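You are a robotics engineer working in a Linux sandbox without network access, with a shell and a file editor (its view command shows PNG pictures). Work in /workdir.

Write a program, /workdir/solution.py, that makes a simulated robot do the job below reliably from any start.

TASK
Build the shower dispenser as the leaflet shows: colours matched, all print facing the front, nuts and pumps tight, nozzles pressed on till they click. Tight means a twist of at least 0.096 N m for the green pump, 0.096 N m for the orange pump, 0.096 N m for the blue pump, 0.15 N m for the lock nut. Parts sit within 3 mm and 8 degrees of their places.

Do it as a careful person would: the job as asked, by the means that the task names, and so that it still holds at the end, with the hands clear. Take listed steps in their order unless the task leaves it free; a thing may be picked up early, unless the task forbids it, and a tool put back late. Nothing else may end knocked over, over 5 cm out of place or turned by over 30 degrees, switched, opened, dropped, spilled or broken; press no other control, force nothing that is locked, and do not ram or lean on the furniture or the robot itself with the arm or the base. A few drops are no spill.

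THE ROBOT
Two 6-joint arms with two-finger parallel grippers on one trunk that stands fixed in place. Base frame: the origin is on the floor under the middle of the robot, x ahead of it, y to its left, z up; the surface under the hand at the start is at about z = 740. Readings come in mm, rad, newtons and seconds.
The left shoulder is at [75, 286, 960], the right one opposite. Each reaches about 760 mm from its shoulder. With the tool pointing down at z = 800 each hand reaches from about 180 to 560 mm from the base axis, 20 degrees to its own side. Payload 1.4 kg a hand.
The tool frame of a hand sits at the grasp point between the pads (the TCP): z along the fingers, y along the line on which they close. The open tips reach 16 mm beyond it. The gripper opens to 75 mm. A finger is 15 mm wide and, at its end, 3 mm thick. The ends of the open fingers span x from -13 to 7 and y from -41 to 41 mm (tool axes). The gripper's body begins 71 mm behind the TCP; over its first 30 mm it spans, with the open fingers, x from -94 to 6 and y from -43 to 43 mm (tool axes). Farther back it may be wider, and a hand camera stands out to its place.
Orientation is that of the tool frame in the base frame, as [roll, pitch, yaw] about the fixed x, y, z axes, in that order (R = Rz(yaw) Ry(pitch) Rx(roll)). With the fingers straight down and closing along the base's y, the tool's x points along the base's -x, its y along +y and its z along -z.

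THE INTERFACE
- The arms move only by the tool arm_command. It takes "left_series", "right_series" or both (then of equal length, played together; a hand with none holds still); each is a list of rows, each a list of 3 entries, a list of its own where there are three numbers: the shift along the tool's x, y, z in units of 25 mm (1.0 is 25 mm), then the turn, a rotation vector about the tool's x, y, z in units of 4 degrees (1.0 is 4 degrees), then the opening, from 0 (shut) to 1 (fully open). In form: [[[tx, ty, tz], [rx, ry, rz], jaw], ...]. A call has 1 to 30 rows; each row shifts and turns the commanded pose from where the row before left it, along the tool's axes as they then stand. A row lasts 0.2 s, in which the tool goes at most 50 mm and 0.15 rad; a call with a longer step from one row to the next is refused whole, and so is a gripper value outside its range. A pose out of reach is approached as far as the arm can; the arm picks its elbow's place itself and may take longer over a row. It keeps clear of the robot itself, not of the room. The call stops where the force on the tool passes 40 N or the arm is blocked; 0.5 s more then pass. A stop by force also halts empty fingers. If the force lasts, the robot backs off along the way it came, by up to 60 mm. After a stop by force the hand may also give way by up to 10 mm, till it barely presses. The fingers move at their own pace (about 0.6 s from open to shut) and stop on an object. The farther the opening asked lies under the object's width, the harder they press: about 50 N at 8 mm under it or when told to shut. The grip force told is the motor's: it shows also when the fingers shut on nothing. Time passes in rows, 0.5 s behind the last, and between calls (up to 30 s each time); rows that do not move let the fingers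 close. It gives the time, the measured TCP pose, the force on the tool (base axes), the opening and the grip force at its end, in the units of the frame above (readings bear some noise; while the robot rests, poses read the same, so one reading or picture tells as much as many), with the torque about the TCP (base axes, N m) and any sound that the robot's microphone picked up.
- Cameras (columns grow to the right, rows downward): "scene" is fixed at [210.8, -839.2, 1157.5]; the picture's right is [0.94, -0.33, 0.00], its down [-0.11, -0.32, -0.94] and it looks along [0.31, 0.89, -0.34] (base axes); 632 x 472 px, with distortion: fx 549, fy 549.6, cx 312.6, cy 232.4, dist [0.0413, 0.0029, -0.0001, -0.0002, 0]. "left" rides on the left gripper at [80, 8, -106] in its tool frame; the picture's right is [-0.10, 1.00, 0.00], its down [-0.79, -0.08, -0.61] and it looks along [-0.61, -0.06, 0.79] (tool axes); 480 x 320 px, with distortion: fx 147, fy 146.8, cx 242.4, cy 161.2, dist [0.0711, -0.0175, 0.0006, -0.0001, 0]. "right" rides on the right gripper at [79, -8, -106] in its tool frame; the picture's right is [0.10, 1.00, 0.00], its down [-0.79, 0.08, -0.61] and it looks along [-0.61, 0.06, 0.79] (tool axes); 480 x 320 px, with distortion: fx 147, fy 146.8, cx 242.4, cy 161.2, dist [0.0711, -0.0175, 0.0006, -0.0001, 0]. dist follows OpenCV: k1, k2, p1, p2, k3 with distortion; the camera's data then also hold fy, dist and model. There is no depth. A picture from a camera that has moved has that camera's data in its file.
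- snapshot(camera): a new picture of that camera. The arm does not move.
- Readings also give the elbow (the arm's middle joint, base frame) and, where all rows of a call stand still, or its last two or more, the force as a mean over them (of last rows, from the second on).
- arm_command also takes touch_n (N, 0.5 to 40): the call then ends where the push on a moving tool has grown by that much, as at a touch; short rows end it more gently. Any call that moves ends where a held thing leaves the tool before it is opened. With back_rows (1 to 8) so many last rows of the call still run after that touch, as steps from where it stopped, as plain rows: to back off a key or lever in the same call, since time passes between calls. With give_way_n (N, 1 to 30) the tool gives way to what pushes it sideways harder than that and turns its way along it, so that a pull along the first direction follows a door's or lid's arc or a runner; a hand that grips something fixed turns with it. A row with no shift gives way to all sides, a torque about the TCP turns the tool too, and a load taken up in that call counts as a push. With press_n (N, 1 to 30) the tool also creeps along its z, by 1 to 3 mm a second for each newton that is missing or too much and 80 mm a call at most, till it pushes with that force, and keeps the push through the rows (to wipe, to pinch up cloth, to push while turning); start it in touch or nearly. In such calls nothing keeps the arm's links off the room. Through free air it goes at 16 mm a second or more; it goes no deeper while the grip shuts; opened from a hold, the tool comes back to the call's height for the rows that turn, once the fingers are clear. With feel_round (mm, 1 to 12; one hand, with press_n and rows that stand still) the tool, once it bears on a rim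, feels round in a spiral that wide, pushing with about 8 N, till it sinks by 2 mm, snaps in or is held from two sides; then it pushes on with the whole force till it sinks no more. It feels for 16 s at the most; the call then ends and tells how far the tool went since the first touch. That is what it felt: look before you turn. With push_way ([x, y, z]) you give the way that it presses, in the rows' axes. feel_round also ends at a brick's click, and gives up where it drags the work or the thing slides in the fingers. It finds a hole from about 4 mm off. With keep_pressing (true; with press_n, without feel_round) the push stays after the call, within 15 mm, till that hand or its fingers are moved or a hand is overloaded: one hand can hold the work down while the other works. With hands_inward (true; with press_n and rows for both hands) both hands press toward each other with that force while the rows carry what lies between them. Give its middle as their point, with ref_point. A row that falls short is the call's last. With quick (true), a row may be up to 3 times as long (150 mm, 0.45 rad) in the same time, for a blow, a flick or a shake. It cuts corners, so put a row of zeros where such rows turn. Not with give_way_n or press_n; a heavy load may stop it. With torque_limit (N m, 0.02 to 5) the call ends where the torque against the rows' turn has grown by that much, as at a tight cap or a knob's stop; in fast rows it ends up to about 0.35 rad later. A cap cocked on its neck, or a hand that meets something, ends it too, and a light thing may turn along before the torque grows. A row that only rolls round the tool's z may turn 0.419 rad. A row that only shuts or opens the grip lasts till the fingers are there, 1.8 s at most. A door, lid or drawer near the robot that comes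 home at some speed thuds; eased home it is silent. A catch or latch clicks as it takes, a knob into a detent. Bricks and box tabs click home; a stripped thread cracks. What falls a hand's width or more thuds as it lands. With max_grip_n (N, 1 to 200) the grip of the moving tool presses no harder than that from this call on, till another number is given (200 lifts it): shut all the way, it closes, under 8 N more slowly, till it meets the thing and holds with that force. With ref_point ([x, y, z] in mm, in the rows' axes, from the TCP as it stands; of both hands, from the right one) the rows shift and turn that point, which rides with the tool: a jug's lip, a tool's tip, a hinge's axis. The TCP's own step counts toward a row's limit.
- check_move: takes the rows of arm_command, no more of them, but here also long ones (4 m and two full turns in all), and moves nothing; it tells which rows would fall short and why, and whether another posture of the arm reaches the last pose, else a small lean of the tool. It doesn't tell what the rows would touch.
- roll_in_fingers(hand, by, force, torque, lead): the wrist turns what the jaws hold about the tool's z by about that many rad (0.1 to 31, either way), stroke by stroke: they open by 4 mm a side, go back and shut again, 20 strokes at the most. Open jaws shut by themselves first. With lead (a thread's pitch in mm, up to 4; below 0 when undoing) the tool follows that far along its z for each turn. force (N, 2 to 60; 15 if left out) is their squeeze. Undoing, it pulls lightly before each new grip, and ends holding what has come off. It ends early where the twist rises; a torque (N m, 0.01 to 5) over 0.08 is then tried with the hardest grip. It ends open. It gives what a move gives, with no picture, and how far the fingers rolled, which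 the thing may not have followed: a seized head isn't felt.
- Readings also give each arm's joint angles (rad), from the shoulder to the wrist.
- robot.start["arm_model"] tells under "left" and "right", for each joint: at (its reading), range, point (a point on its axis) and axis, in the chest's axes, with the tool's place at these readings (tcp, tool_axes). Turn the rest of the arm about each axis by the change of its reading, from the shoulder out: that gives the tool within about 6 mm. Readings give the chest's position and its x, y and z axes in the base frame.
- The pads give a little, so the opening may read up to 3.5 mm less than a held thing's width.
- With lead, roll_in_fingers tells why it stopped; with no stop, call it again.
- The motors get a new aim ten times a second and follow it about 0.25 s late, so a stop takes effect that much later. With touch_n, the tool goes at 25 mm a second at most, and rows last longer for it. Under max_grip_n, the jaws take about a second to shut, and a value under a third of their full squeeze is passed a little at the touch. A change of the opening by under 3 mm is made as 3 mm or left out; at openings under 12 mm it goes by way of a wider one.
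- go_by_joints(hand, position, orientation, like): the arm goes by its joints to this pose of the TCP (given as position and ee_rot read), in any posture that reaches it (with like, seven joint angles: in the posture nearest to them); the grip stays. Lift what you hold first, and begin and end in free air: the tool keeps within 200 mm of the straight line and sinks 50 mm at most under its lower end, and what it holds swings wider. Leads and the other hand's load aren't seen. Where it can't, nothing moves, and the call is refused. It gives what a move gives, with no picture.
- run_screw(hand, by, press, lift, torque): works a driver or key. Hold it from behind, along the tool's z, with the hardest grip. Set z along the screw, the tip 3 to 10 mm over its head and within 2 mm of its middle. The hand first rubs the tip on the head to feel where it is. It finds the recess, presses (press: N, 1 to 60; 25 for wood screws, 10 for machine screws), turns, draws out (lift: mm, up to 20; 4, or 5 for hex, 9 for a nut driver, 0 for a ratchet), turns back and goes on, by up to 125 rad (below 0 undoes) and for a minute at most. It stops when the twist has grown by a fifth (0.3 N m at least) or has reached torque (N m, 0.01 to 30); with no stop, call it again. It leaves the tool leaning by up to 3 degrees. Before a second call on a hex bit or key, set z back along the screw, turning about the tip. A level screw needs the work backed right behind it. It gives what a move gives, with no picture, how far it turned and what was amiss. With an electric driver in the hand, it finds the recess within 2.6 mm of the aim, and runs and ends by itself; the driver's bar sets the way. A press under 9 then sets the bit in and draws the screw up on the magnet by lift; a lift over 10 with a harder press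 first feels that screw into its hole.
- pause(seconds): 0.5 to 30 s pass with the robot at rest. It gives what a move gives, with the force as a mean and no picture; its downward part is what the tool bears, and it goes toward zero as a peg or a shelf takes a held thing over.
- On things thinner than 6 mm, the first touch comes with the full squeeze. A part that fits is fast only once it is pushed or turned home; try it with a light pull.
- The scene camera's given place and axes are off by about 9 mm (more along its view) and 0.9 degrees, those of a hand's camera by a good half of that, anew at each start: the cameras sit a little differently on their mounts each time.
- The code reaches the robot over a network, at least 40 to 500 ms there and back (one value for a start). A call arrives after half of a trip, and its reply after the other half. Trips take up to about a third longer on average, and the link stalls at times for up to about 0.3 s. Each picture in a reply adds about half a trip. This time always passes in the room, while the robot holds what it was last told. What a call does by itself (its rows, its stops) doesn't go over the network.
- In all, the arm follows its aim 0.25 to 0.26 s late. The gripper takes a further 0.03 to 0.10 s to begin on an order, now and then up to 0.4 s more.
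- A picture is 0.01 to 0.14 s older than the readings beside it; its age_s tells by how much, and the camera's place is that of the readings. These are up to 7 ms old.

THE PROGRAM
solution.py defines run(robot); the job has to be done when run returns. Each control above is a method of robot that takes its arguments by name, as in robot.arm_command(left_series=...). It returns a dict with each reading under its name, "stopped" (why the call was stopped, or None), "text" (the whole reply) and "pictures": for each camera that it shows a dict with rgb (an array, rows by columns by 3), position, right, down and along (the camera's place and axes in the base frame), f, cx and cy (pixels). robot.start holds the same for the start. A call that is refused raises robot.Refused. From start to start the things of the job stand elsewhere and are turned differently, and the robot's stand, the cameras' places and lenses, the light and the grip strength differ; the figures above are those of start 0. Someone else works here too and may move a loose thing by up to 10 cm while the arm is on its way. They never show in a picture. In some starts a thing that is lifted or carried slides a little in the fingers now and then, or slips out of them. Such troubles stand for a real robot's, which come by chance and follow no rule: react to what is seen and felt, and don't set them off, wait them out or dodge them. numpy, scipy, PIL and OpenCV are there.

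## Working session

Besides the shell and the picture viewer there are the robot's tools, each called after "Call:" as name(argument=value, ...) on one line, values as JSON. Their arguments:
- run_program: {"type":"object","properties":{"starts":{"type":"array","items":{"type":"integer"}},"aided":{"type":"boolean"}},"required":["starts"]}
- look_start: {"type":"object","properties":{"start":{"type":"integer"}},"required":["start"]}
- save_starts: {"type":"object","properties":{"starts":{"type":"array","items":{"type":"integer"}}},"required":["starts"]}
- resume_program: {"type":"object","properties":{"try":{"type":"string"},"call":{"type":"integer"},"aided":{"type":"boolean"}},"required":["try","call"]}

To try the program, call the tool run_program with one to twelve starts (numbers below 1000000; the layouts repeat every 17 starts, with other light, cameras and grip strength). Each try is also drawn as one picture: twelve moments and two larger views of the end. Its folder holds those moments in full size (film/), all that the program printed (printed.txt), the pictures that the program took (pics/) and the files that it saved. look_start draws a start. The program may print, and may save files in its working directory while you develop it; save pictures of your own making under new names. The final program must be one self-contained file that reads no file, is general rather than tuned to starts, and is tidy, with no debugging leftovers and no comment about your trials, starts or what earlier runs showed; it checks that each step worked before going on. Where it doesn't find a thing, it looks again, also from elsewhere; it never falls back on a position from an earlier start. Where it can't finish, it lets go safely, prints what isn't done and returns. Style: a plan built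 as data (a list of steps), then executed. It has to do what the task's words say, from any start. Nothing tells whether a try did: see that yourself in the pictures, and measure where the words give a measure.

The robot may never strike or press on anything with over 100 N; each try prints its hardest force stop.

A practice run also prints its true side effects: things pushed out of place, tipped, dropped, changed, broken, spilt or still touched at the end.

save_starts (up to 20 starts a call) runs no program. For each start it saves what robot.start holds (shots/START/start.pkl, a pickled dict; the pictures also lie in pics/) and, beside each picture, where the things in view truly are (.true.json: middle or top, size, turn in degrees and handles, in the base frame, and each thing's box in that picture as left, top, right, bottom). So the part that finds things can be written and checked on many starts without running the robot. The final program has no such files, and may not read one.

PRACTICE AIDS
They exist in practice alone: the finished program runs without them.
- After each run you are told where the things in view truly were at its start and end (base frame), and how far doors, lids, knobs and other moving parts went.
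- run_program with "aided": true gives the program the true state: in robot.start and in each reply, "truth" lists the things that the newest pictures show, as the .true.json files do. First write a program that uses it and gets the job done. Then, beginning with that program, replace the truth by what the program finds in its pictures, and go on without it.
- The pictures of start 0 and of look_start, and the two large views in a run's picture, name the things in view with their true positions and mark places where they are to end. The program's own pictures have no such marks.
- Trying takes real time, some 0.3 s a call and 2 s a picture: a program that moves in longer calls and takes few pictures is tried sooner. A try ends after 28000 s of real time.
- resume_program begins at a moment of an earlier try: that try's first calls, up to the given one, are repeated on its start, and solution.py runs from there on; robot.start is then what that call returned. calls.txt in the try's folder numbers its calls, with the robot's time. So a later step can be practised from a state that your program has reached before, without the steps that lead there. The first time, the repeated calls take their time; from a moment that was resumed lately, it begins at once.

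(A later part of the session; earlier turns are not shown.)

```bash
cd /workdir && cat src/o_screw.py src/p_job.py
```

```text
# ---------------------------------------------------------------- screwing and pressing

Thread = namedtuple("Thread", "width height newtons twist turns")
Winding = namedtuple("Winding", "arm pitch heading arc")
STROKE_GAP, STROKE_PACE = 3.0, 22.0     # mm on each side, and degrees for each row
IDLE_TWIST = 0.08                       # N m that the wrist's own friction may show
TIP = np.array([6.0, 0, 16])            # the lowest edge of the shut fingers


def pressing(arm, q):
    """The push of one newton downward, leant a little to spare the wrist; and the mm that the arm gives to it."""
    tools, points, _ = chain(arm.root, q)
    pads = apply(tools, PAD)
    lean = unit(pads - points[..., 3, :]) * [1, 1, 0]
    force = lean / np.maximum(norm(lean) / 0.17, 1)[..., None] - Z
    wrench = np.concatenate([force, 0 * force], -1)
    bent = chain(arm.root, q + load_torques(arm.root, q, wrench, pads) / STIFFNESS)[0]
    return wrench, norm((bent - tools)[..., :3, 3])


def grasps_round(axis, width, headings, pitch):
    return axis @ np.array([grasp.pose for grasp in pinches((0, 0, 0), width, headings, [pitch])])


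class Fastener(Slider):
    """Turns nuts and pumps tight, stroke by stroke, and presses nozzles on."""

    def winding(self, axis, width):
        """The arm, lean and first heading that allow the longest clockwise stroke about an axis."""
        space, headings, choices = self.space(), np.arange(0, -360, -7.5), []
        for arm, pitch in itertools.product(self.arms, (0, 10, 20, 30, 40)):
            tools = grasps_round(axis, width, headings, pitch)
            q = arm.joints_for(tools)
            free = (leeway(q) > 0.07) & (leeway(arm.joints_for(shifted(tools, HOVER * Z))) > 0.03)
            free[free] = space.arm_room(arm, q[free], hand_skin(arm.side, round(width + 2 * STROKE_GAP))) >= 1
            runs = np.array([np.argmin(np.r_[np.roll(free, -k), False]) for k in range(len(free))])
            choices.append(Winding(arm, pitch, headings[runs.argmax()], 7.5 * (runs.max() - 1)))
        best = max(choices, key=lambda choice: choice.arc - 1.5 * choice.pitch + 25 * (choice.arm is self.busy))
        if best.arc < 45:
            raise Trouble("no hand can turn there")
        return best

    def stroke(self, axis, thread, winding, back, arc):
        """Opens, turns back by so much, grips and turns on; the fingers slip before the thread takes harm.

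        Gives the twist in N m at the stroke's end."""
        arm, pitch, heading, _ = winding
        returning = np.linspace(back, 0, 2 + int(back / STROKE_PACE))
        turning = np.r_[np.linspace(0, arc - 10, 2 + int(arc / STROKE_PACE)), arc - 3, arc]
        aims, jaws = [arm.aim], []
        for turns, down, jaw in ((returning, 0, (thread.width + 2 * STROKE_GAP) / 75), (turning, 2, 0.0)):
            path = arm.joints_for(grasps_round(axis, thread.width, heading - turns, pitch))
            lead = self.lead(arm, path[1:], push(-down * Z)) + FRICTION * np.tanh(np.diff(path, axis=0) / 0.0005)
            aims += [aims[-1], *(path[1:] + lead)]
            jaws += [jaw] * len(path)
        arm.jaw = 0.0
        self.send(arm, aims[1:], jaws, quick=True, max_grip_n=thread.newtons)
        if abs(arm.opening - thread.width) > 3:
            raise Trouble("the fingers lost the thing that they were to turn")
        return (STIFFNESS[5] * (arm.q - arm.aim)[5] + arm.wrench[5]) / 2 - IDLE_TWIST

    def screw_down(self, thing, host, seat, thread):
        """Turns a part that sits on its thread until the twist shows twice that it is tight."""
        axis = seat @ frame(thread.height * Z)
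        winding = self.winding(host.pose @ axis, thread.width)
        arm = winding.arm
        first = grasps_round(axis, thread.width, [winding.heading], winding.pitch)[0]
        arm.jaw = (thread.width + 2 * TAKING_GAP) / 75
        self.travel(arm, arm.joints_for(shifted(host.pose @ first, HOVER * Z)))
        self.check_work(arm, thing)
        self.come_down(arm, host.pose @ first)
        self.grip(arm, 0, thread.newtons)
        if abs(arm.opening - thread.width) > 3:
            self.map.lose(thing)
            raise Trouble(f"the {thing.name} is not on its thread")
        arc, turned, firm, lower = 0, 0, 0, 0.0
        while firm < 2 and turned < 360 * (thread.turns + 2.5):
            back, arc = arc, 45 if firm else winding.arc
            twist = self.stroke(shifted(host.pose @ axis, -lower * Z), thread, winding, back, arc)
            lower = np.clip(lower + 0.5 * (arm.pose - host.pose @ first)[2, 3], -5, 6)
            turned, firm = turned + arc, firm + 1 if twist > thread.twist else 0
        self.let_go(arm, thing, host.pose @ seat, SEATED, host)
        if firm < 2:
            raise Trouble(f"the {thing.name} did not come tight")

    def press(self, arm):
        """Presses down, harder and harder as far as the arm's give allows, until it clicks; says whether it did."""
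        path, self.clicked = arm.q[None], False
        with contextlib.suppress(Stopped):
            for newtons in (7, 14, 20, 26, 32, 38):
                if not self.clicked and not self.astray:
                    self.follow(arm, path, self.lead(arm, path, newtons * pressing(arm, path)[0]))
        self.relax(arm)
        return self.clicked

    def press_on_top(self, thing):
        """Presses on a part's top with shut fingers, in the posture in which an arm is stiffest."""
        heading, pitch = grid(ALL_ROUND, range(0, 35, 5)).T
        tools = aimed(thing.kind.corners[:, 2].max() * Z, heading, pitch) @ frame(-TIP)
        placed, space, choices = thing.pose @ tools, self.space(thing), []
        for arm in self.arms:
            q = arm.joints_for(placed)
            costs = pressing(arm, q)[1] + 0.05 * strain(arm, placed, 20, least=0.05)
            costs[space.arm_room(arm, q, hand_skin(arm.side, 0)) < 6] = np.inf
            choices.append((costs.min(), arm, tools[costs.argmin()]))
        cost, arm, tool = min(choices, key=lambda choice: choice[0])
        if not np.isfinite(cost):
            raise Trouble(f"no hand can press on the {thing.name}")
        self.travel(arm, arm.joints_for(shifted(thing.pose @ tool, 20 * Z)))
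        self.check_work(arm, thing)
        self.grip(arm, 0, 20)
        self.come_down(arm, shifted(thing.pose @ tool, 6 * Z))
        self.ease(arm, shifted(thing.pose @ tool, -4 * Z))
        clicked = self.press(arm)
        self.glide(arm, shifted(thing.pose @ tool, 18 * Z))
        return clicked


# ---------------------------------------------------------------- the job

# A part goes to one of its seats in its host's frame. On the way down it passes rims at these heights over
# the seat, and stops at its entry, from where it is screwed or pressed home. With peek, it is first held so far
# in front of its seat, where it does not hide the stand. The hand should lean by no more degrees than lean.
Step = namedtuple("Step", "action part host seats rims entry thread peek lean",
                  defaults=(None, None, (), 0.0, None, 0.0, 60))
NUT_THREAD = Thread(width=21.4, height=4.0, newtons=200, twist=0.15, turns=6.2)
PUMP_THREAD = Thread(width=31.8, height=101.0, newtons=21, twist=0.096, turns=2.0)
TRIES = 10


def seats_at(x, y, z, yaws=(0,)):
    return frame((x, y, z)) @ spun(Z, yaws)


PLAN = [
    [Step("slide_stand", "stand")],
    [Step("set_in", f"{colour} flask", "stand", seats_at(x, ROW, FLOOR), (POCKET_TOP - FLOOR,), lean=42)
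     for colour, x in POCKETS.items()],
    [Step("set_in", f"{colour} nameplate", "stand", seats_at(x, SLOT_ROW, FLOOR), (SLOT_TOP - FLOOR,))
     for colour, x in POCKETS.items()],
    [Step("set_in", "bar", "stand", seats_at(0, ROW, POST_TOP, (0, 180)), (STUD_TOP - POST_TOP,), peek=55.0)],
    [Step("screw_on", f"{which} nut", "stand", seats_at(x, ROW, POST_TOP + 6, ALL_ROUND), (11.8,), 7.5, NUT_THREAD)
     for which, x in zip(("first", "second"), POSTS)],
    [Step("screw_on", f"{colour} pump", f"{colour} flask", seats_at(0, 0, 18.6, ALL_ROUND), (111.4, 31.4, 13.4), 6.2, PUMP_THREAD)
     for colour in COLOURS],
    [Step("click_on", f"{colour} nozzle", f"{colour} pump", seats_at(0, 0, 124), (10.0,), 7.3, lean=42)
     for colour in COLOURS],
]


class Builder(Fastener):
    """Carries out the plan, and tidies up after a step that went wrong."""

    def parts_of(self, step):
        return self.things[step.part], self.things[step.host]

    def sits(self, step, higher=0.0):
        """Whether the map has the step's part in one of its seats, or at most so much higher."""
        thing, host = self.parts_of(step)
        miss = step_between(step.seats, self.place_on(thing, host))
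        upright = norm(miss[:, 3:5] if thing.kind.round else miss[:, 3:]) < 8 * DEG
        low = (miss[:, 2] > -3.5) & (miss[:, 2] < 3.5 + higher)
        return thing.parent not in self.arms and (upright & low & (norm(miss[:, :2]) < 4.5)).any()

    def is_placed(self, step, higher=0.0):
        """The same for a part that may be lost and has to be searched first."""
        thing, host = self.parts_of(step)
        if not thing.known:
            self.search(thing, likely=host.pose @ shifted(step.seats[0], np.outer(np.unique([0, step.entry]), Z)))
        if self.sits(step, higher) and thing.parent is None:
            self.map.put(thing, thing.pose, SEATED, host)
        return thing.parent is host

    def confirm(self, step):
        """Looks whether the part that was just let go sits in its place; in doubt, from several sides."""
        thing = self.things[step.part]
        self.look_at_work(self.busy, thing)
        if not self.fits[thing] or not self.sits(step):
            self.map.lose(thing)
        if not self.is_placed(step):
            raise Trouble(f"the {thing.name} is not in its place")

    def bring(self, step):
        """Fetches the step's part and lowers it past its rims; gives the seat chosen."""
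        def goal_cost(arm, tools):
            return 1.5 * REGRASP_COST * (-tools[:, 2, 2] < np.cos(step.lean * DEG))

        thing, host = self.parts_of(step)
        entries = shifted(step.seats, step.entry * Z)
        choice = self.fetch(thing, lambda: host.pose @ entries, goal_cost, oriented=True)
        rims = np.array(step.rims) - step.entry
        self.carry_over(thing, host.pose @ shifted(entries[choice], -step.peek * Y), rims[0] + 20)
        self.check_work(thing.parent, thing)
        for rim in rims:
            (self.slot_in if thing.name.endswith("plate") else self.insert)(thing, host, entries[choice], rim)
        return step.seats[choice]

    def set_in(self, step):
        thing, host = self.parts_of(step)
        if not self.is_placed(step):
            seat = self.bring(step)
            self.push_home(thing, host, seat)
            self.let_go(thing.parent, thing, host.pose @ seat, SEATED, host)
            self.confirm(step)

    def screw_on(self, step):
        thing, host = self.parts_of(step)
        if not self.is_placed(step, higher=step.entry):
            entry = shifted(self.bring(step), step.entry * Z)
            self.let_go(thing.parent, thing, host.pose @ entry, SEATED, host)
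        self.screw_down(thing, host, step.seats[0], step.thread)
        self.look_at_work(self.busy, thing)
        if not self.sits(step):
            raise Trouble(f"the {thing.name} came tight above its seat")

    def click_on(self, step):
        """Presses the part on as it is held, and if that does not make it click, from above."""
        thing, host = self.parts_of(step)
        if not self.is_placed(step, higher=step.entry):
            seat, arm = self.bring(step), thing.parent
            thing.latched = self.press(arm)
            if not thing.latched:
                self.look_at_work(arm, thing)
                if not self.is_over(thing, host, seat, step.entry + 1):
                    raise Trouble(f"the {thing.name} is not on its stem")
            self.let_go(arm, thing, host.pose @ shifted(seat, 3 * (not thing.latched) * Z), SEATED, host)
        thing.latched = thing.latched or self.press_on_top(thing)
        if not thing.latched:
            self.map.lose(thing)
            raise Trouble(f"the {thing.name} did not click")

    def attempt(self, step, afresh):
        """Gets the hands clear and tries a step; afresh, it does not go on with a part that is held already."""
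        self.get_clear()
        if not self.things["stand"].known:
            self.search(self.things["stand"])
        self.empty_hands(but=None if afresh else self.things[step.part])
        getattr(self, step.action)(step)

    def carry_out(self, plan):
        """Does the stages in their order, and the steps of a stage in any; gives the steps not done."""
        left = [step for stage in plan for step in stage]
        for stage in plan:
            queue = [(step, 0) for step in stage]
            while queue:
                step, failures = queue.pop(0)
                try:
                    self.attempt(step, afresh=failures % 2 == 0)
                    left = [other for other in left if other is not step]
                except Trouble as trouble:
                    failures += 1
                    print(f"{step.part}, attempt {failures}: {trouble}")
                    if failures == TRIES:
                        return left
                    if isinstance(trouble, NoGrasp) and self.things[step.part].parent is None:
                        self.map.lose(self.things[step.part])
                    queue.insert(0 if failures % 3 else len(queue), (step, failures))
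        return left

    def withdraw(self):
        """Sets down what is still held, and takes the hands away."""
        for action in (self.get_clear, self.empty_hands, self.get_clear, lambda: self.travel(self.busy, self.busy.resting)):
            with contextlib.suppress(Trouble):
                action()


def run(robot):
    builder = Builder(robot)
    with contextlib.suppress(Trouble):
        builder.survey()
    left = builder.carry_out(PLAN)
    builder.withdraw()
    print("Not done: " + ", ".join(step.part for step in left) if left else "The dispenser is built.")
```

```bash
cd /workdir && cat src/g_map.py src/k_find.py
```

```text
# ---------------------------------------------------------------- the map

RESTING = np.array([8, 8, 0.2, 0.002, 0.002, 0.15])
LOOSE = np.array([8, 8, 6, 0.2, 0.2, 0.2])
SLIDE = np.array([0.2, 0.03, 0.45, 0.002, 0.01, 0.002])     # between the pads; z is up, y the closing line
SWING = np.array([1.5, 0.1, 1.5, 0.01, 0.3, 0.01])
MODEL_ERROR = np.diag(np.array([0.2, 0.2, 0.2, 0.002, 0.002, 0.002]) ** 2)
HALO = 0.3      # pixels by which all outlines of a thing may seem too wide or too narrow
Edges = namedtuple("Edges", "points ways weights contrasts ridges outward")


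def copied(values):
    return {name: value.copy() if isinstance(value, np.ndarray) else value for name, value in values.items()}


class Map:
    """Where the things are and how the arms truly lie, estimated together in one Kalman filter."""

    def __init__(self, start):
        self.arms = [Arm(name, start, k * ARM_SPREAD.size) for k, name in enumerate(("left", "right"))]
        self.things = make_things(2 * ARM_SPREAD.size)
        self.spread = np.diag(np.r_[np.tile(ARM_SPREAD.ravel(), 2), np.ones(6 * len(self.things))] ** 2)
        self.random = np.random.default_rng(0)

    def known(self, *without):
        return [thing for thing in self.things.values() if thing.known and thing.base.known and thing not in without]

    def put(self, thing, pose, spread, parent=None):
        """Takes the thing to be at this pose, to within this spread in its parent's axes."""
        thing.parent, thing.known = parent, True
        thing.local = pose if parent is None else inverse(parent.pose) @ pose
        self.spread[thing.slot, :] = self.spread[:, thing.slot] = 0
        self.loosen(thing, spread)

    def lose(self, thing):
        """Keeps a thing's last pose only as a hint for the search."""
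        thing.local, thing.parent, thing.known = thing.pose, None, False
        thing.votes = np.zeros_like(thing.votes)

    def remember(self):
        nodes = [self, *self.arms, *self.things.values()]
        return [(node, copied(vars(node))) for node in nodes]

    @staticmethod
    def recall(memory):
        for node, values in memory:
            vars(node).update(copied(values))

    def in_sight(self, eye, points, but=None):
        """Which of the points no known thing hides from the eye, but for one."""
        rays, depth = unit(points - eye), np.inf
        for thing in (thing for thing in self.known() if thing.base is not but):
            depth = np.minimum(depth, thing.kind.cast(apply(inverse(thing.pose), eye), rays @ thing.pose[:3, :3])[0])
        return depth > norm(points - eye) - 2

    def loosen(self, thing, spread):
        """Adds to the doubt about a thing's pose; a held one slides between the pads and swings about them."""
        ways = np.eye(6) * spread
        if thing.parent in self.arms:
            up = unit(thing.parent.pose[2, :3] * [1, 0, 1])
            ways = lever(thing.local[:3, 3] - PAD) @ np.kron(np.eye(2), np.c_[np.cross(Y, up), Y, up]) @ ways
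        self.spread[np.ix_(thing.slot, thing.slot)] += ways @ ways.T

    def effects(self, node):
        """How each unknown shifts and turns a thing or a tool, about the room's origin."""
        matrix = np.zeros((6, len(self.spread)))
        if isinstance(node, Arm):
            matrix[:, node.slot] = node.effects(node.tool_at, node.q)
        elif node is not None:
            axes = np.eye(3) if node.parent is None else node.parent.pose[:3, :3]
            matrix = self.effects(node.parent)
            matrix[:, node.slot] = lever(-node.pose[:3, 3]) @ np.kron(np.eye(2), axes)
        return matrix

    def absorb(self, change):
        for arm in self.arms:
            arm.errors = arm.errors + change[arm.slot].reshape(ARM_SPREAD.shape)
        for thing in self.known():
            thing.local = nudged(thing.local, change[thing.slot])

    def enter(self, picture):
        """Forgets what held only for the posture of this arm's last picture."""
        arm = picture.arm
        keep, slot = np.exp(-norm(picture.q - arm.last_look) / 0.7), arm.slot.reshape(-1, 6)[WOBBLE]
        arm.last_look = picture.q
        arm.errors[WOBBLE] *= keep
        self.spread[slot, :] *= keep
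        self.spread[:, slot] *= keep
        self.spread[slot, slot] += (1 - keep ** 2) * ARM_SPREAD[WOBBLE] ** 2
        picture.place()

    # ------------------------------------------------------------ searching by paint

    def scores(self, thing, backdrops, poses):
        """How well the paints in the pictures agree with the thing at each pose, at most 1."""
        parts = [part for part in self.things.values()
                 if part is thing or (part.base is thing and not thing.known and part.kind.radius > 60)]
        agreement, seen = np.sum([backdrop.evidence(part.kind, poses @ inverse(thing.pose) @ part.pose)
                                  for part in parts for backdrop in backdrops], 0)
        scores = agreement / (seen + 0.2 * np.sqrt(len(backdrops)))
        return scores - (thing.kind.faces_us & (poses[:, 0, 1] < 0.5))

    def best_pose(self, thing, backdrops, poses, jitter, scales=(0.5, 0.3, 0.17, 0.1)):
        """The pose that agrees best with the pictures, starting from these; and its score."""
        middle = frame(thing.kind.middle)
        for scale in (*scales, 0):
            scores = self.scores(thing, backdrops, poses)
            order = np.argsort(-scores)[:12]
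            best = poses[order[0]], scores[order[0]]
            steps = scale * self.random.standard_normal((25, len(order), 6)) @ jitter
            steps[0] = 0
            poses = (nudged(poses[order] @ middle, steps) @ inverse(middle)).reshape(-1, 4, 4)
        return best

    def search_resting(self, thing, backdrops, rest_, radius):
        """Looks for the thing in one of its ways of resting, within this radius of its last place."""
        mark, spots = thing.kind.marks[0], [np.zeros((0, 3))]
        centre = apply(rest_, mark.centre)
        for backdrop in backdrops:
            rays = backdrop.picture.rays(np.argwhere(backdrop.open_map(mark.paint)[::2, ::2] > 50)[:, ::-1] * 2.0)
            eye, rays = backdrop.picture.pose[:3, 3], rays[rays[:, 2] < -0.1]
            points = eye + rays * (centre[2] - eye[2]) / rays[:, 2:]
            on_table = (np.abs(points[:, :2] - [550, 0]) < [400, 680]).all(1)
            spots.append(points[on_table & (norm((points - thing.middle)[:, :2]) < radius + thing.kind.radius)])
        cells, votes = np.unique((np.vstack(spots) / 8).round() * 8 * [1, 1, 0], axis=0, return_counts=True)
        if not len(cells):
            return None, 0
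        count = int(np.clip(12 * len(cells), 400, 2500))
        chosen = cells[self.random.choice(len(cells), count, p=np.sqrt(votes) / np.sqrt(votes).sum())]
        poses = frame(chosen, about(Z, self.random.uniform(0, 2 * np.pi, count))) @ frame(-centre * [1, 1, 0]) @ rest_
        jitter = np.diag([8 + thing.kind.radius / 5, 8 + thing.kind.radius / 5, 0, 0, 0, 0.6])
        pose, _ = self.best_pose(thing, backdrops, poses, jitter)
        turned = nudged(pose @ frame(mark.centre), np.outer(np.arange(0, 360, 3) * DEG, np.eye(6)[5]))
        return self.best_pose(thing, backdrops, turned @ frame(-mark.centre), jitter / 4)

    def search_anyhow(self, thing, backdrops, radius):
        """Looks for the thing in any pose, where several pictures show its paint with nothing to explain it."""
        mark, span = thing.kind.marks[0], np.arange(-radius, radius, 5)
        points = np.float32(grid(thing.middle[0] + span, thing.middle[1] + span, TABLE + np.arange(3, 190, 5)))
        votes = sum(backdrop.paint_at(mark.paint, points, norm(points - backdrop.picture.pose[:3, 3]) + 6)
                    for backdrop in backdrops)
        points = points[votes > max(1.3, 0.7 * votes.max())]
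        if not len(points):
            return None, 0
        spots = points[self.random.choice(len(points), 100)]
        spots[::2] = [points[norm(points - spot) < norm(np.ptp(mark.points, axis=0))].mean(0) for spot in spots[::2]]
        turns = Rotation.random(3000, random_state=self.random).as_matrix()
        poses = frame(spots.repeat(30, 0), turns) @ frame(-mark.centre)
        jitter = np.diag([8, 8, 8, 0.6, 0.6, 0.6])
        pose, _ = self.best_pose(thing, backdrops, poses, jitter, (0.7, 0.5, 0.4, 0.3, 0.2))
        turned = frame(apply(pose, mark.centre), turns) @ frame(-mark.centre)
        return self.best_pose(thing, backdrops, np.concatenate([[pose], turned]), jitter, (0.4, 0.3, 0.2, 0.12, 0.07))

    # ------------------------------------------------------------ measuring by edges

    def edge_points(self, picture, thing):
        """Points along those lines of the thing that show in the picture."""
        pose, eye = thing.pose, picture.pose[:3, 3]
        start, end, styles = thing.kind.lines(apply(inverse(pose), eye))
        lengths = np.minimum(norm(picture.pixels(apply(pose, start)) - picture.pixels(apply(pose, end))), 300) / 2.5
        counts = np.maximum(lengths.round(), 1).astype(int)
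        points, line = subdivide(start, end, counts)
        ways, styles, weights = unit(end - start)[line], styles[line], np.minimum(lengths / counts, 1)[line]
        pixels, normals, _ = self.edge_geometry(picture, pose, points, ways)
        probes = pixels + normals * np.array([0, -0.7, 0.7, -2.5, 2.5])[:, None, None]
        depth, paint, hand = picture.cast(np.clip(probes, -50, picture.size + 50), self.known())
        keep = picture.shows(pixels) & (depth[0] > norm(apply(pose, points) - eye) - 0.8)
        keep &= (hand[1:3] == hand[3:]).all(0)
        keep &= (paint[1] != paint[2]) | (styles != Shape.EDGE) | (paint[1] == PAINTS.index("steel"))
        outward = np.sign(depth[2] - depth[1]) * (np.abs(depth[2] - depth[1]) > 8) * (styles == Shape.EDGE)
        values = points, ways, weights, CONTRASTS[paint[1], paint[2]], styles == Shape.RIDGE, outward
        return Edges(*[value[keep] for value in values])

    @staticmethod
    def edge_geometry(picture, pose, points, ways):
        """Pixels and normals of edge points, and how a step of the thing moves them along the normals."""
        placed = apply(pose, points)
        pixels = picture.pixels(placed)
        slopes = (picture.pixels(placed + 0.01 * np.eye(3)[:, None]) - pixels) / 0.01
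        normals = unit(np.einsum("kna,nk->na", slopes, ways @ pose[:3, :3].T))[:, ::-1] * [1, -1]
        pull = np.einsum("kna,na->nk", slopes, normals)
        return pixels, normals, np.c_[pull, np.cross(placed - pose[:3, 3], pull)]

    def fit(self, picture, thing, prior):
        """Moves the thing onto its edges in the picture; gives the fit's quality and its normal equations."""
        expected = thing.pose
        to_local = np.eye(4) if thing.parent is None else inverse(thing.parent.pose)
        edges = self.edge_points(picture, thing)
        if edges.weights.sum() < 6:
            return None
        slopes = self.edge_geometry(picture, expected, edges.points, edges.ways)[2]
        doubt = np.sqrt(((slopes @ prior) * slopes).sum(1).mean())
        if doubt > 2:
            at_middle = lever(thing.middle - expected[:3, 3])
            jitter = 1.3 * np.linalg.cholesky(at_middle @ prior @ at_middle.T + 1e-9 * np.eye(6)).T
            steps = self.random.standard_normal((int(min(40 * doubt ** 2, 1200)), 6)) @ jitter
            poses = nudged(expected @ frame(thing.kind.middle), steps) @ frame(-thing.kind.middle)
            backdrop = Backdrop(picture, self.known(thing))
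            thing.local = to_local @ self.best_pose(thing, [backdrop], poses, jitter)[0]
        prior = np.pad(prior, (0, 1)) + np.diag([0] * 6 + [HALO ** 2])
        for k, reach in enumerate([3, 3, 2, 2, 1.3, 1.3, 0.9, 0.9][0 if doubt > 2 else 3 if doubt > 0.9 else 5:]):
            if doubt > 0.9 and k % 2 == (doubt <= 2):
                edges = self.edge_points(picture, thing)
                if edges.weights.sum() < 6:
                    return None
            pixels, normals, slopes = self.edge_geometry(picture, thing.pose, edges.points, edges.ways)
            offsets, clarity = picture.edge_offsets(pixels, normals, edges.contrasts, edges.ridges, reach)
            slopes, step = np.c_[slopes, edges.outward], np.r_[step_between(expected, thing.pose), 0]
            offsets += slopes @ step
            trust = clarity * edges.weights / np.sqrt(1 + edges.weights.sum() / 60) / (0.55 * reach) ** 2
            for _ in range(4):
                weighted = slopes.T * trust / (1 + ((offsets - slopes @ step) / (0.8 * reach)) ** 2) ** 2
                information, pull = weighted @ slopes, weighted @ offsets
                step = np.linalg.solve(np.eye(7) + prior @ information, prior @ pull)
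            thing.local = to_local @ nudged(expected, step[:6])
        quality = (clarity * edges.weights) @ (np.abs(offsets - slopes @ step) < 0.8) / edges.weights.sum()
        shared = information[:6, 6] / (information[6, 6] + HALO ** -2)
        return quality, information[:6, :6] - np.outer(shared, information[6, :6]), pull[:6] - shared * pull[6]

    def measure(self, picture, thing, least=0.42):
        """Corrects the map by the thing's edges. Gives the fit's quality, or None if too little is in view."""
        if not len(thing.kind.edges) or not picture.shows(picture.pixels(thing.middle), -100):
            return None
        link = self.effects(thing)
        link[:, picture.arm.slot] -= picture.arm.effects(picture.arm.camera_at, picture.q)
        link = lever(thing.pose[:3, 3]) @ link
        prior, before = link @ self.spread @ link.T, thing.local
        result = self.fit(picture, thing, prior + MODEL_ERROR)
        thing.local = before
        if result is None:
            return None
        quality, information, pull = result
        damping = np.linalg.inv(np.eye(6) + information @ (prior + MODEL_ERROR))
        surprise = (damping @ pull) @ (prior + MODEL_ERROR) @ (damping @ pull)
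        if quality >= least and surprise < 40:
            gain = self.spread @ link.T @ damping
            self.spread -= gain @ information @ link @ self.spread
            self.spread = (self.spread + self.spread.T) / 2
            self.absorb(gain @ pull)
            picture.place()
            return quality
        return 0.0

    def take_in(self, picture, *wanted):
        """Measures the known things in a picture, these first; gives the quality of each one's fit."""
        self.enter(picture)
        others = sorted(self.known(*wanted), key=lambda thing: -len(thing.kind.marks) * thing.kind.radius)
        fits = {thing: self.measure(picture, thing, thing.kind.least if thing in wanted else 0.6) for thing in [*wanted, *others]}
        for thing in fits:
            if fits[thing] and thing.base is thing:
                self.read_sign(picture, thing)
        return fits

    def take_in_held(self, picture, load, *wanted):
        """The same with a load among the wanted things, which may have slid down or swung in the fingers."""
        self.enter(picture)
        up, trials = unit(load.parent.pose[2, :3] * [1, 0, 1]), []
        guesses = [(load.local, SLIDE, 0), (load.gripped, 2 * SLIDE, 0.08),
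                   *[(shifted(load.local, -drop * up), 2.5 * SLIDE, 0.11) for drop in (4, 8, 12, 16)], (load.local, SWING, 0.27)]
        memory = self.remember()
        for local, spread, doubt in guesses:
            if not trials or trials[0][0] < 0.9 - doubt:
                load.local = local
                self.loosen(load, spread)
                trials.append(((self.measure(picture, load, least=0.1) or 0) - doubt, local, spread))
                self.recall(memory)
                picture.place()
        _, load.local, spread = max(trials, key=lambda trial: trial[0])
        self.loosen(load, spread)
        return self.take_in(picture, *wanted)

    def read_sign(self, picture, thing):
        """Lets a picture vote on which way round a thing is, and turns the thing's frame to the best twin."""
        sign, eye = thing.kind.sign, picture.pose[:3, 3]
        if sign is None or norm(eye - thing.middle) > sign.reach:
            return
        for twin, pose in enumerate(thing.pose @ sign.twins):
            to_eye, colours = apply(inverse(pose), eye) - sign.inner.mean(0), []
            facing = unit(to_eye) @ sign.normal
            for probes, share in ((sign.inner, 0.5), (sign.outer, 0.25)) if facing > 0.35 else ():
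                points = apply(pose, probes)
                pixels = picture.pixels(points)
                seen = picture.shows(pixels)
                seen[seen] = picture.cast(pixels[seen], self.known())[0] > norm(eye - points[seen]) - 2
                if seen.mean() >= share:
                    colours.append(sample(picture.raw, pixels[seen]).mean(0) * picture.gain / SHADES[1])
            if len(colours) == 2:
                weight = min(1, 0.6 * facing * sign.reach / norm(to_eye)) ** 2
                thing.votes[twin] = np.clip(thing.votes[twin] + weight * sign.test(*colours), -2, 2)
        thing.turn_to(thing.votes.argmax() if thing.votes.max() > thing.votes[0] + 0.25 else 0)

    # ------------------------------------------------------------ finding

    def guesses(self, thing, backdrops, radius, usual, likely):
        """Poses that the paints suggest, each with its score, its spread and how far-fetched it is, if that is known."""
        found = [(pose, self.scores(thing, backdrops, pose[None])[0] + 0.15, LOOSE / 5, 0) for pose in likely]
        for k, rest_ in enumerate(thing.kind.rests[:1 if usual else None]):
            guess = self.search_resting(thing, backdrops, rest_, radius)
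            found.append((*guess, RESTING if len(backdrops) > 1 else RESTING * [3, 3, 1, 1, 1, 1], 0.03 * (k > 0)))
            if not usual and len(backdrops) > 1:
                found.append((*guess, LOOSE, None))
        if not usual and len(backdrops) > 1 and radius < 300:
            found.append((*self.search_anyhow(thing, backdrops, radius), LOOSE, None))
        return found

    def oddness(self, thing):
        """How far-fetched a pose is that is no way of resting: it needs another thing to lean on."""
        if height_of(thing.pose, thing.kind.corners) < -4:
            return 1.0
        others = Space([other for other in self.known(thing) if other.parent not in self.arms])
        return 0.1 if others.room(shifted(thing.pose, 5 * Z)[None], kind_skin(thing.kind))[0] < 10 else 0.35

    def bears_out(self, thing, pictures):
        """Measures a thing in all pictures; gives the fits' mean quality, or zero if too many fail."""
        fits = []
        for picture in sorted(pictures, key=lambda picture: norm(picture.pose[:3, 3] - thing.middle)):
            self.enter(picture)
            fits.append(self.measure(picture, thing, thing.kind.least + 0.1))
        fits = np.array([fit for fit in fits if fit is not None] or [not len(thing.kind.edges)])
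        return fits.mean() * (np.mean(fits > 0) >= 0.4)

    def find(self, thing, pictures, least=0.3, radius=np.inf, usual=False, likely=()):
        """Searches the pictures for a thing and checks it by its edges; says whether it is known now.

        With usual, only its usual way of resting is tried; likely poses are tried as well."""
        self.lose(thing)
        for picture in pictures:
            picture.place()
        backdrops, hint = [Backdrop(picture, self.known()) for picture in pictures], thing.pose
        guesses, trials = self.guesses(thing, backdrops, radius, usual, likely), [(0, self.remember())]
        least = max(least, max(guess[1] for guess in guesses) - 0.2)
        for pose, score, spread, doubt in guesses:
            if score >= least:
                self.put(thing, pose, spread)
                if quality := self.bears_out(thing, pictures):
                    trials.append((quality + score - (self.oddness(thing) if doubt is None else doubt), self.remember()))
                self.recall(trials[0][1])
        self.recall(max(trials, key=lambda trial: trial[0])[1])
        if thing.known:
            thing.turn_like(hint)
            for picture in pictures:
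                picture.place()
                self.read_sign(picture, thing)
        return thing.known


# ---------------------------------------------------------------- finding things

# Place of the tool, heading, pitch and roll, for the left arm; the right arm's are mirrored.
SURVEY = [((275, 330, 975), 0, -8, 0), ((340, 390, 965), 15, 0, 75), ((420, 310, 975), 5, 18, 0),
          ((345, 250, 960), -5, 0, -75), ((405, 70, 975), -25, 18, 0), ((290, 90, 980), -15, -8, 0),
          ((350, 140, 960), -25, 0, 65)]
SECOND_SURVEY = [((380, 60, 960), -30, 5, -60), ((470, 200, 965), -10, 25, 70), ((330, 440, 965), 20, 0, -70),
                 ((450, 430, 975), 25, 25, 0), ((300, 220, 950), -15, -15, 40)]
LOOKOUTS = (240, -140, 820, -25, -15, -100), (600, 520, 1000, 25, 50, 100)      # the same, least and most
SEARCH_SPOTS = [(0, 0, 140)] * 5 + [(-90, 0, 240), (0, 120, 240), (90, 0, 240), (0, -120, 240)]     # x, y and radius
MOVED = np.array([2, 2, 0.2, 0.005, 0.005, 0.04])


class Finder(Rig):
    """Looks for the things, at the start and whenever one is not where it was."""

    area = np.array([[270, -300], [540, 300]])      # where things may be put aside: two corners

    def views(self, arm, views):
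        mirror = np.array([1, arm.side, 1])
        return [arm.joints_for(aimed(place * mirror, heading * arm.side, pitch, roll * arm.side))
                for place, heading, pitch, roll in views]

    def survey(self):
        """Looks at the table from many sides with both hands, and finds all things."""
        for arm in self.arms:
            self.drive(arm, [arm.resting])
        pictures, things, fits = [], self.things, defaultdict(list)
        flasks = [things[f"{colour} flask"] for colour in COLOURS]
        for views in (SURVEY, SECOND_SURVEY):
            for arm in self.arms:
                for q in self.views(arm, views):
                    with contextlib.suppress(Trouble):
                        self.travel(arm, q)
                    self.look(arm)
                    pictures.append(self.picture)
                    for thing in (things["stand"], things["bar"], *flasks):
                        if not thing.known:
                            self.map.find(thing, [self.picture], least=0.42, usual=True)
                        elif self.fits[thing] is not None:
                            fits[thing].append(self.fits[thing])
            for thing in fits:
                if np.mean(fits[thing]) < 0.3:
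                    self.map.lose(thing)
            fits.clear()
            for usual, thing in itertools.product((True, False), [things["leaflet"], things["rack"], *flasks, things["holder"], *things.values()]):
                if not thing.known and thing.kind.marks:
                    self.map.find(thing, pictures, least=0.16 if thing is things["holder"] else 0.25, usual=usual)
            if things["bar"].known:
                self.map.put(things["cradle"], shifted(things["bar"].pose, -10 * Z), RESTING / 10)
            if all(thing.known for thing in things.values()):
                break
        places = np.array([thing.middle[:2] for thing in self.map.known()]).reshape(-1, 2)
        self.area = np.array([places.min(0, initial=300), places.max(0, initial=0)])
        for name in ("first nut", "second nut"):
            things[name].votes[0] += 1      # laid out for the job, they stand the right way up unless seen otherwise

    def postures(self):
        """For each arm, many postures to look from."""
        found = {}
        for arm in self.arms:
            x, y, z, heading, pitch, roll = self.map.random.uniform(*LOOKOUTS, (12000, 6)).T
            outward = np.arctan2(y * arm.side - arm.root[1], x - arm.root[0]) / DEG
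            q = arm.joints_for(aimed(np.c_[x, y * arm.side, z], outward + heading, pitch, roll))
            found[arm] = q[leeway(q) > 0.15]
        return found

    def lookouts(self, arm, target, normal, earlier):
        """Cost, arm, posture and eye of the best free views of a point: near, against its normal, and new."""
        q = self.postures[arm]
        tools, cameras = arm.tool_at(q), arm.camera_at(q)
        x, y, z = apply(inverse(cameras), target).T
        to_eye = cameras[:, :3, 3] - target
        facing = np.ones(len(q)) if normal is None else unit(to_eye) @ normal
        costs = norm(to_eye) / 100 + 2 * (1 - facing) + 0.3 * norm(q - arm.q) + (arm is not self.busy)
        for picture in earlier:
            costs += 3 * np.exp((unit(to_eye) @ unit(picture.pose[:3, 3] - target) - 1) / 0.15)
        good = (np.abs(x) < 0.9 * z) & (np.abs(y + 0.45 * z) < 0.3 * z) & (facing > 0.45) & (norm(to_eye) > 120)
        if not all(thing.known for thing in self.things.values() if thing.kind.grasps):
            good &= np.minimum(tools[:, 2, 3], cameras[:, 2, 3]) > TABLE + 165
        best = np.flatnonzero(good)[np.argsort(costs[good])][:250]
        best = best[self.space().arm_room(arm, q[best], self.skin(arm)) >= 16][:60]
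        return [(costs[k], arm, q[k], cameras[k, :3, 3]) for k in best]

    def go_to_view(self, points, normal=None, earlier=(), within=None):
        """Takes an empty hand to where its camera shows these points; says whether there is such a place."""
        choices = [choice for arm in self.arms if not self.held(arm) for choice in self.lookouts(arm, points.mean(0), normal, earlier)]
        choices = (choice for choice in sorted(choices, key=lambda choice: choice[0]) if self.map.in_sight(choice[3], points, within).mean() > 0.7)
        for _, arm, q, _ in itertools.islice(choices, 3):
            with contextlib.suppress(Trouble):
                self.travel(arm, q)
                return True
        return False

    def inspect(self, thing):
        """Looks at those sides of a thing that may bear its sign, until it is sure which one does."""
        sign = thing.kind.sign
        for pose in (thing.pose @ sign.twins)[thing.votes[0] - thing.votes <= SURE]:
            if not thing.sure and self.go_to_view(apply(pose, sign.inner[::3]), pose[:3, :3] @ sign.normal):
                self.is_there(self.busy, thing)

    def add_view(self, point, pictures, within=None):
        """Adds a picture of a point from a new side; says whether there was one to be had."""
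        if found := self.go_to_view(point[None], earlier=pictures, within=within):
            self.look(self.busy)
            pictures.append(self.picture)
        return found

    def holds_up(self, thing, likely):
        """Looks closely from several sides at a thing that was just found, and finds it once more in these views."""
        pictures, guess = [], thing.pose
        for _ in range(3):
            self.add_view(apply(thing.pose, thing.kind.marks[0].centre), pictures, within=thing)
        return len(pictures) < 2 or self.map.find(thing, pictures, least=0.28, radius=25, likely=[guess, *likely])

    def search(self, thing, pictures=(), likely=()):
        """Finds a thing anew: round its last place first, then farther and farther from it."""
        pictures, last = list(pictures), thing.middle
        if pictures and self.map.find(thing, pictures, least=0.42, radius=120) and self.holds_up(thing, likely):
            return
        self.map.lose(thing)
        space = self.space()
        for x, y, radius in SEARCH_SPOTS:
            spot = last + [x, y, 0]
            spot[2] = max(space.maps[2][space.cells(spot)], TABLE) + 10
            thing.local = shifted(thing.local, last - thing.middle)
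            if self.add_view(spot, pictures) and len(pictures) > 2:
                if self.map.find(thing, pictures, least=0.28, radius=radius, likely=likely) and self.holds_up(thing, likely):
                    return
        for arm in self.arms:
            if not self.held(arm):
                for q in self.views(arm, SURVEY):
                    self.travel(arm, q)
                    self.look(arm)
                    pictures.append(self.picture)
                if self.map.find(thing, pictures[-len(SURVEY):], least=0.25) and self.holds_up(thing, likely):
                    return
        raise Trouble(f"the {thing.name} was not found")

    def is_there(self, arm, thing):
        """Looks whether a loose thing still is about where it was, and finds it anew if not."""
        self.map.loosen(thing, MOVED)
        if self.look(arm, thing):
            return True
        self.map.loosen(thing, LOOSE * [1, 1, 0.2, 0.3, 0.3, 1])
        if self.map.take_in(self.picture, thing)[thing]:
            return True
        self.search(thing, [self.picture])
        return False
```

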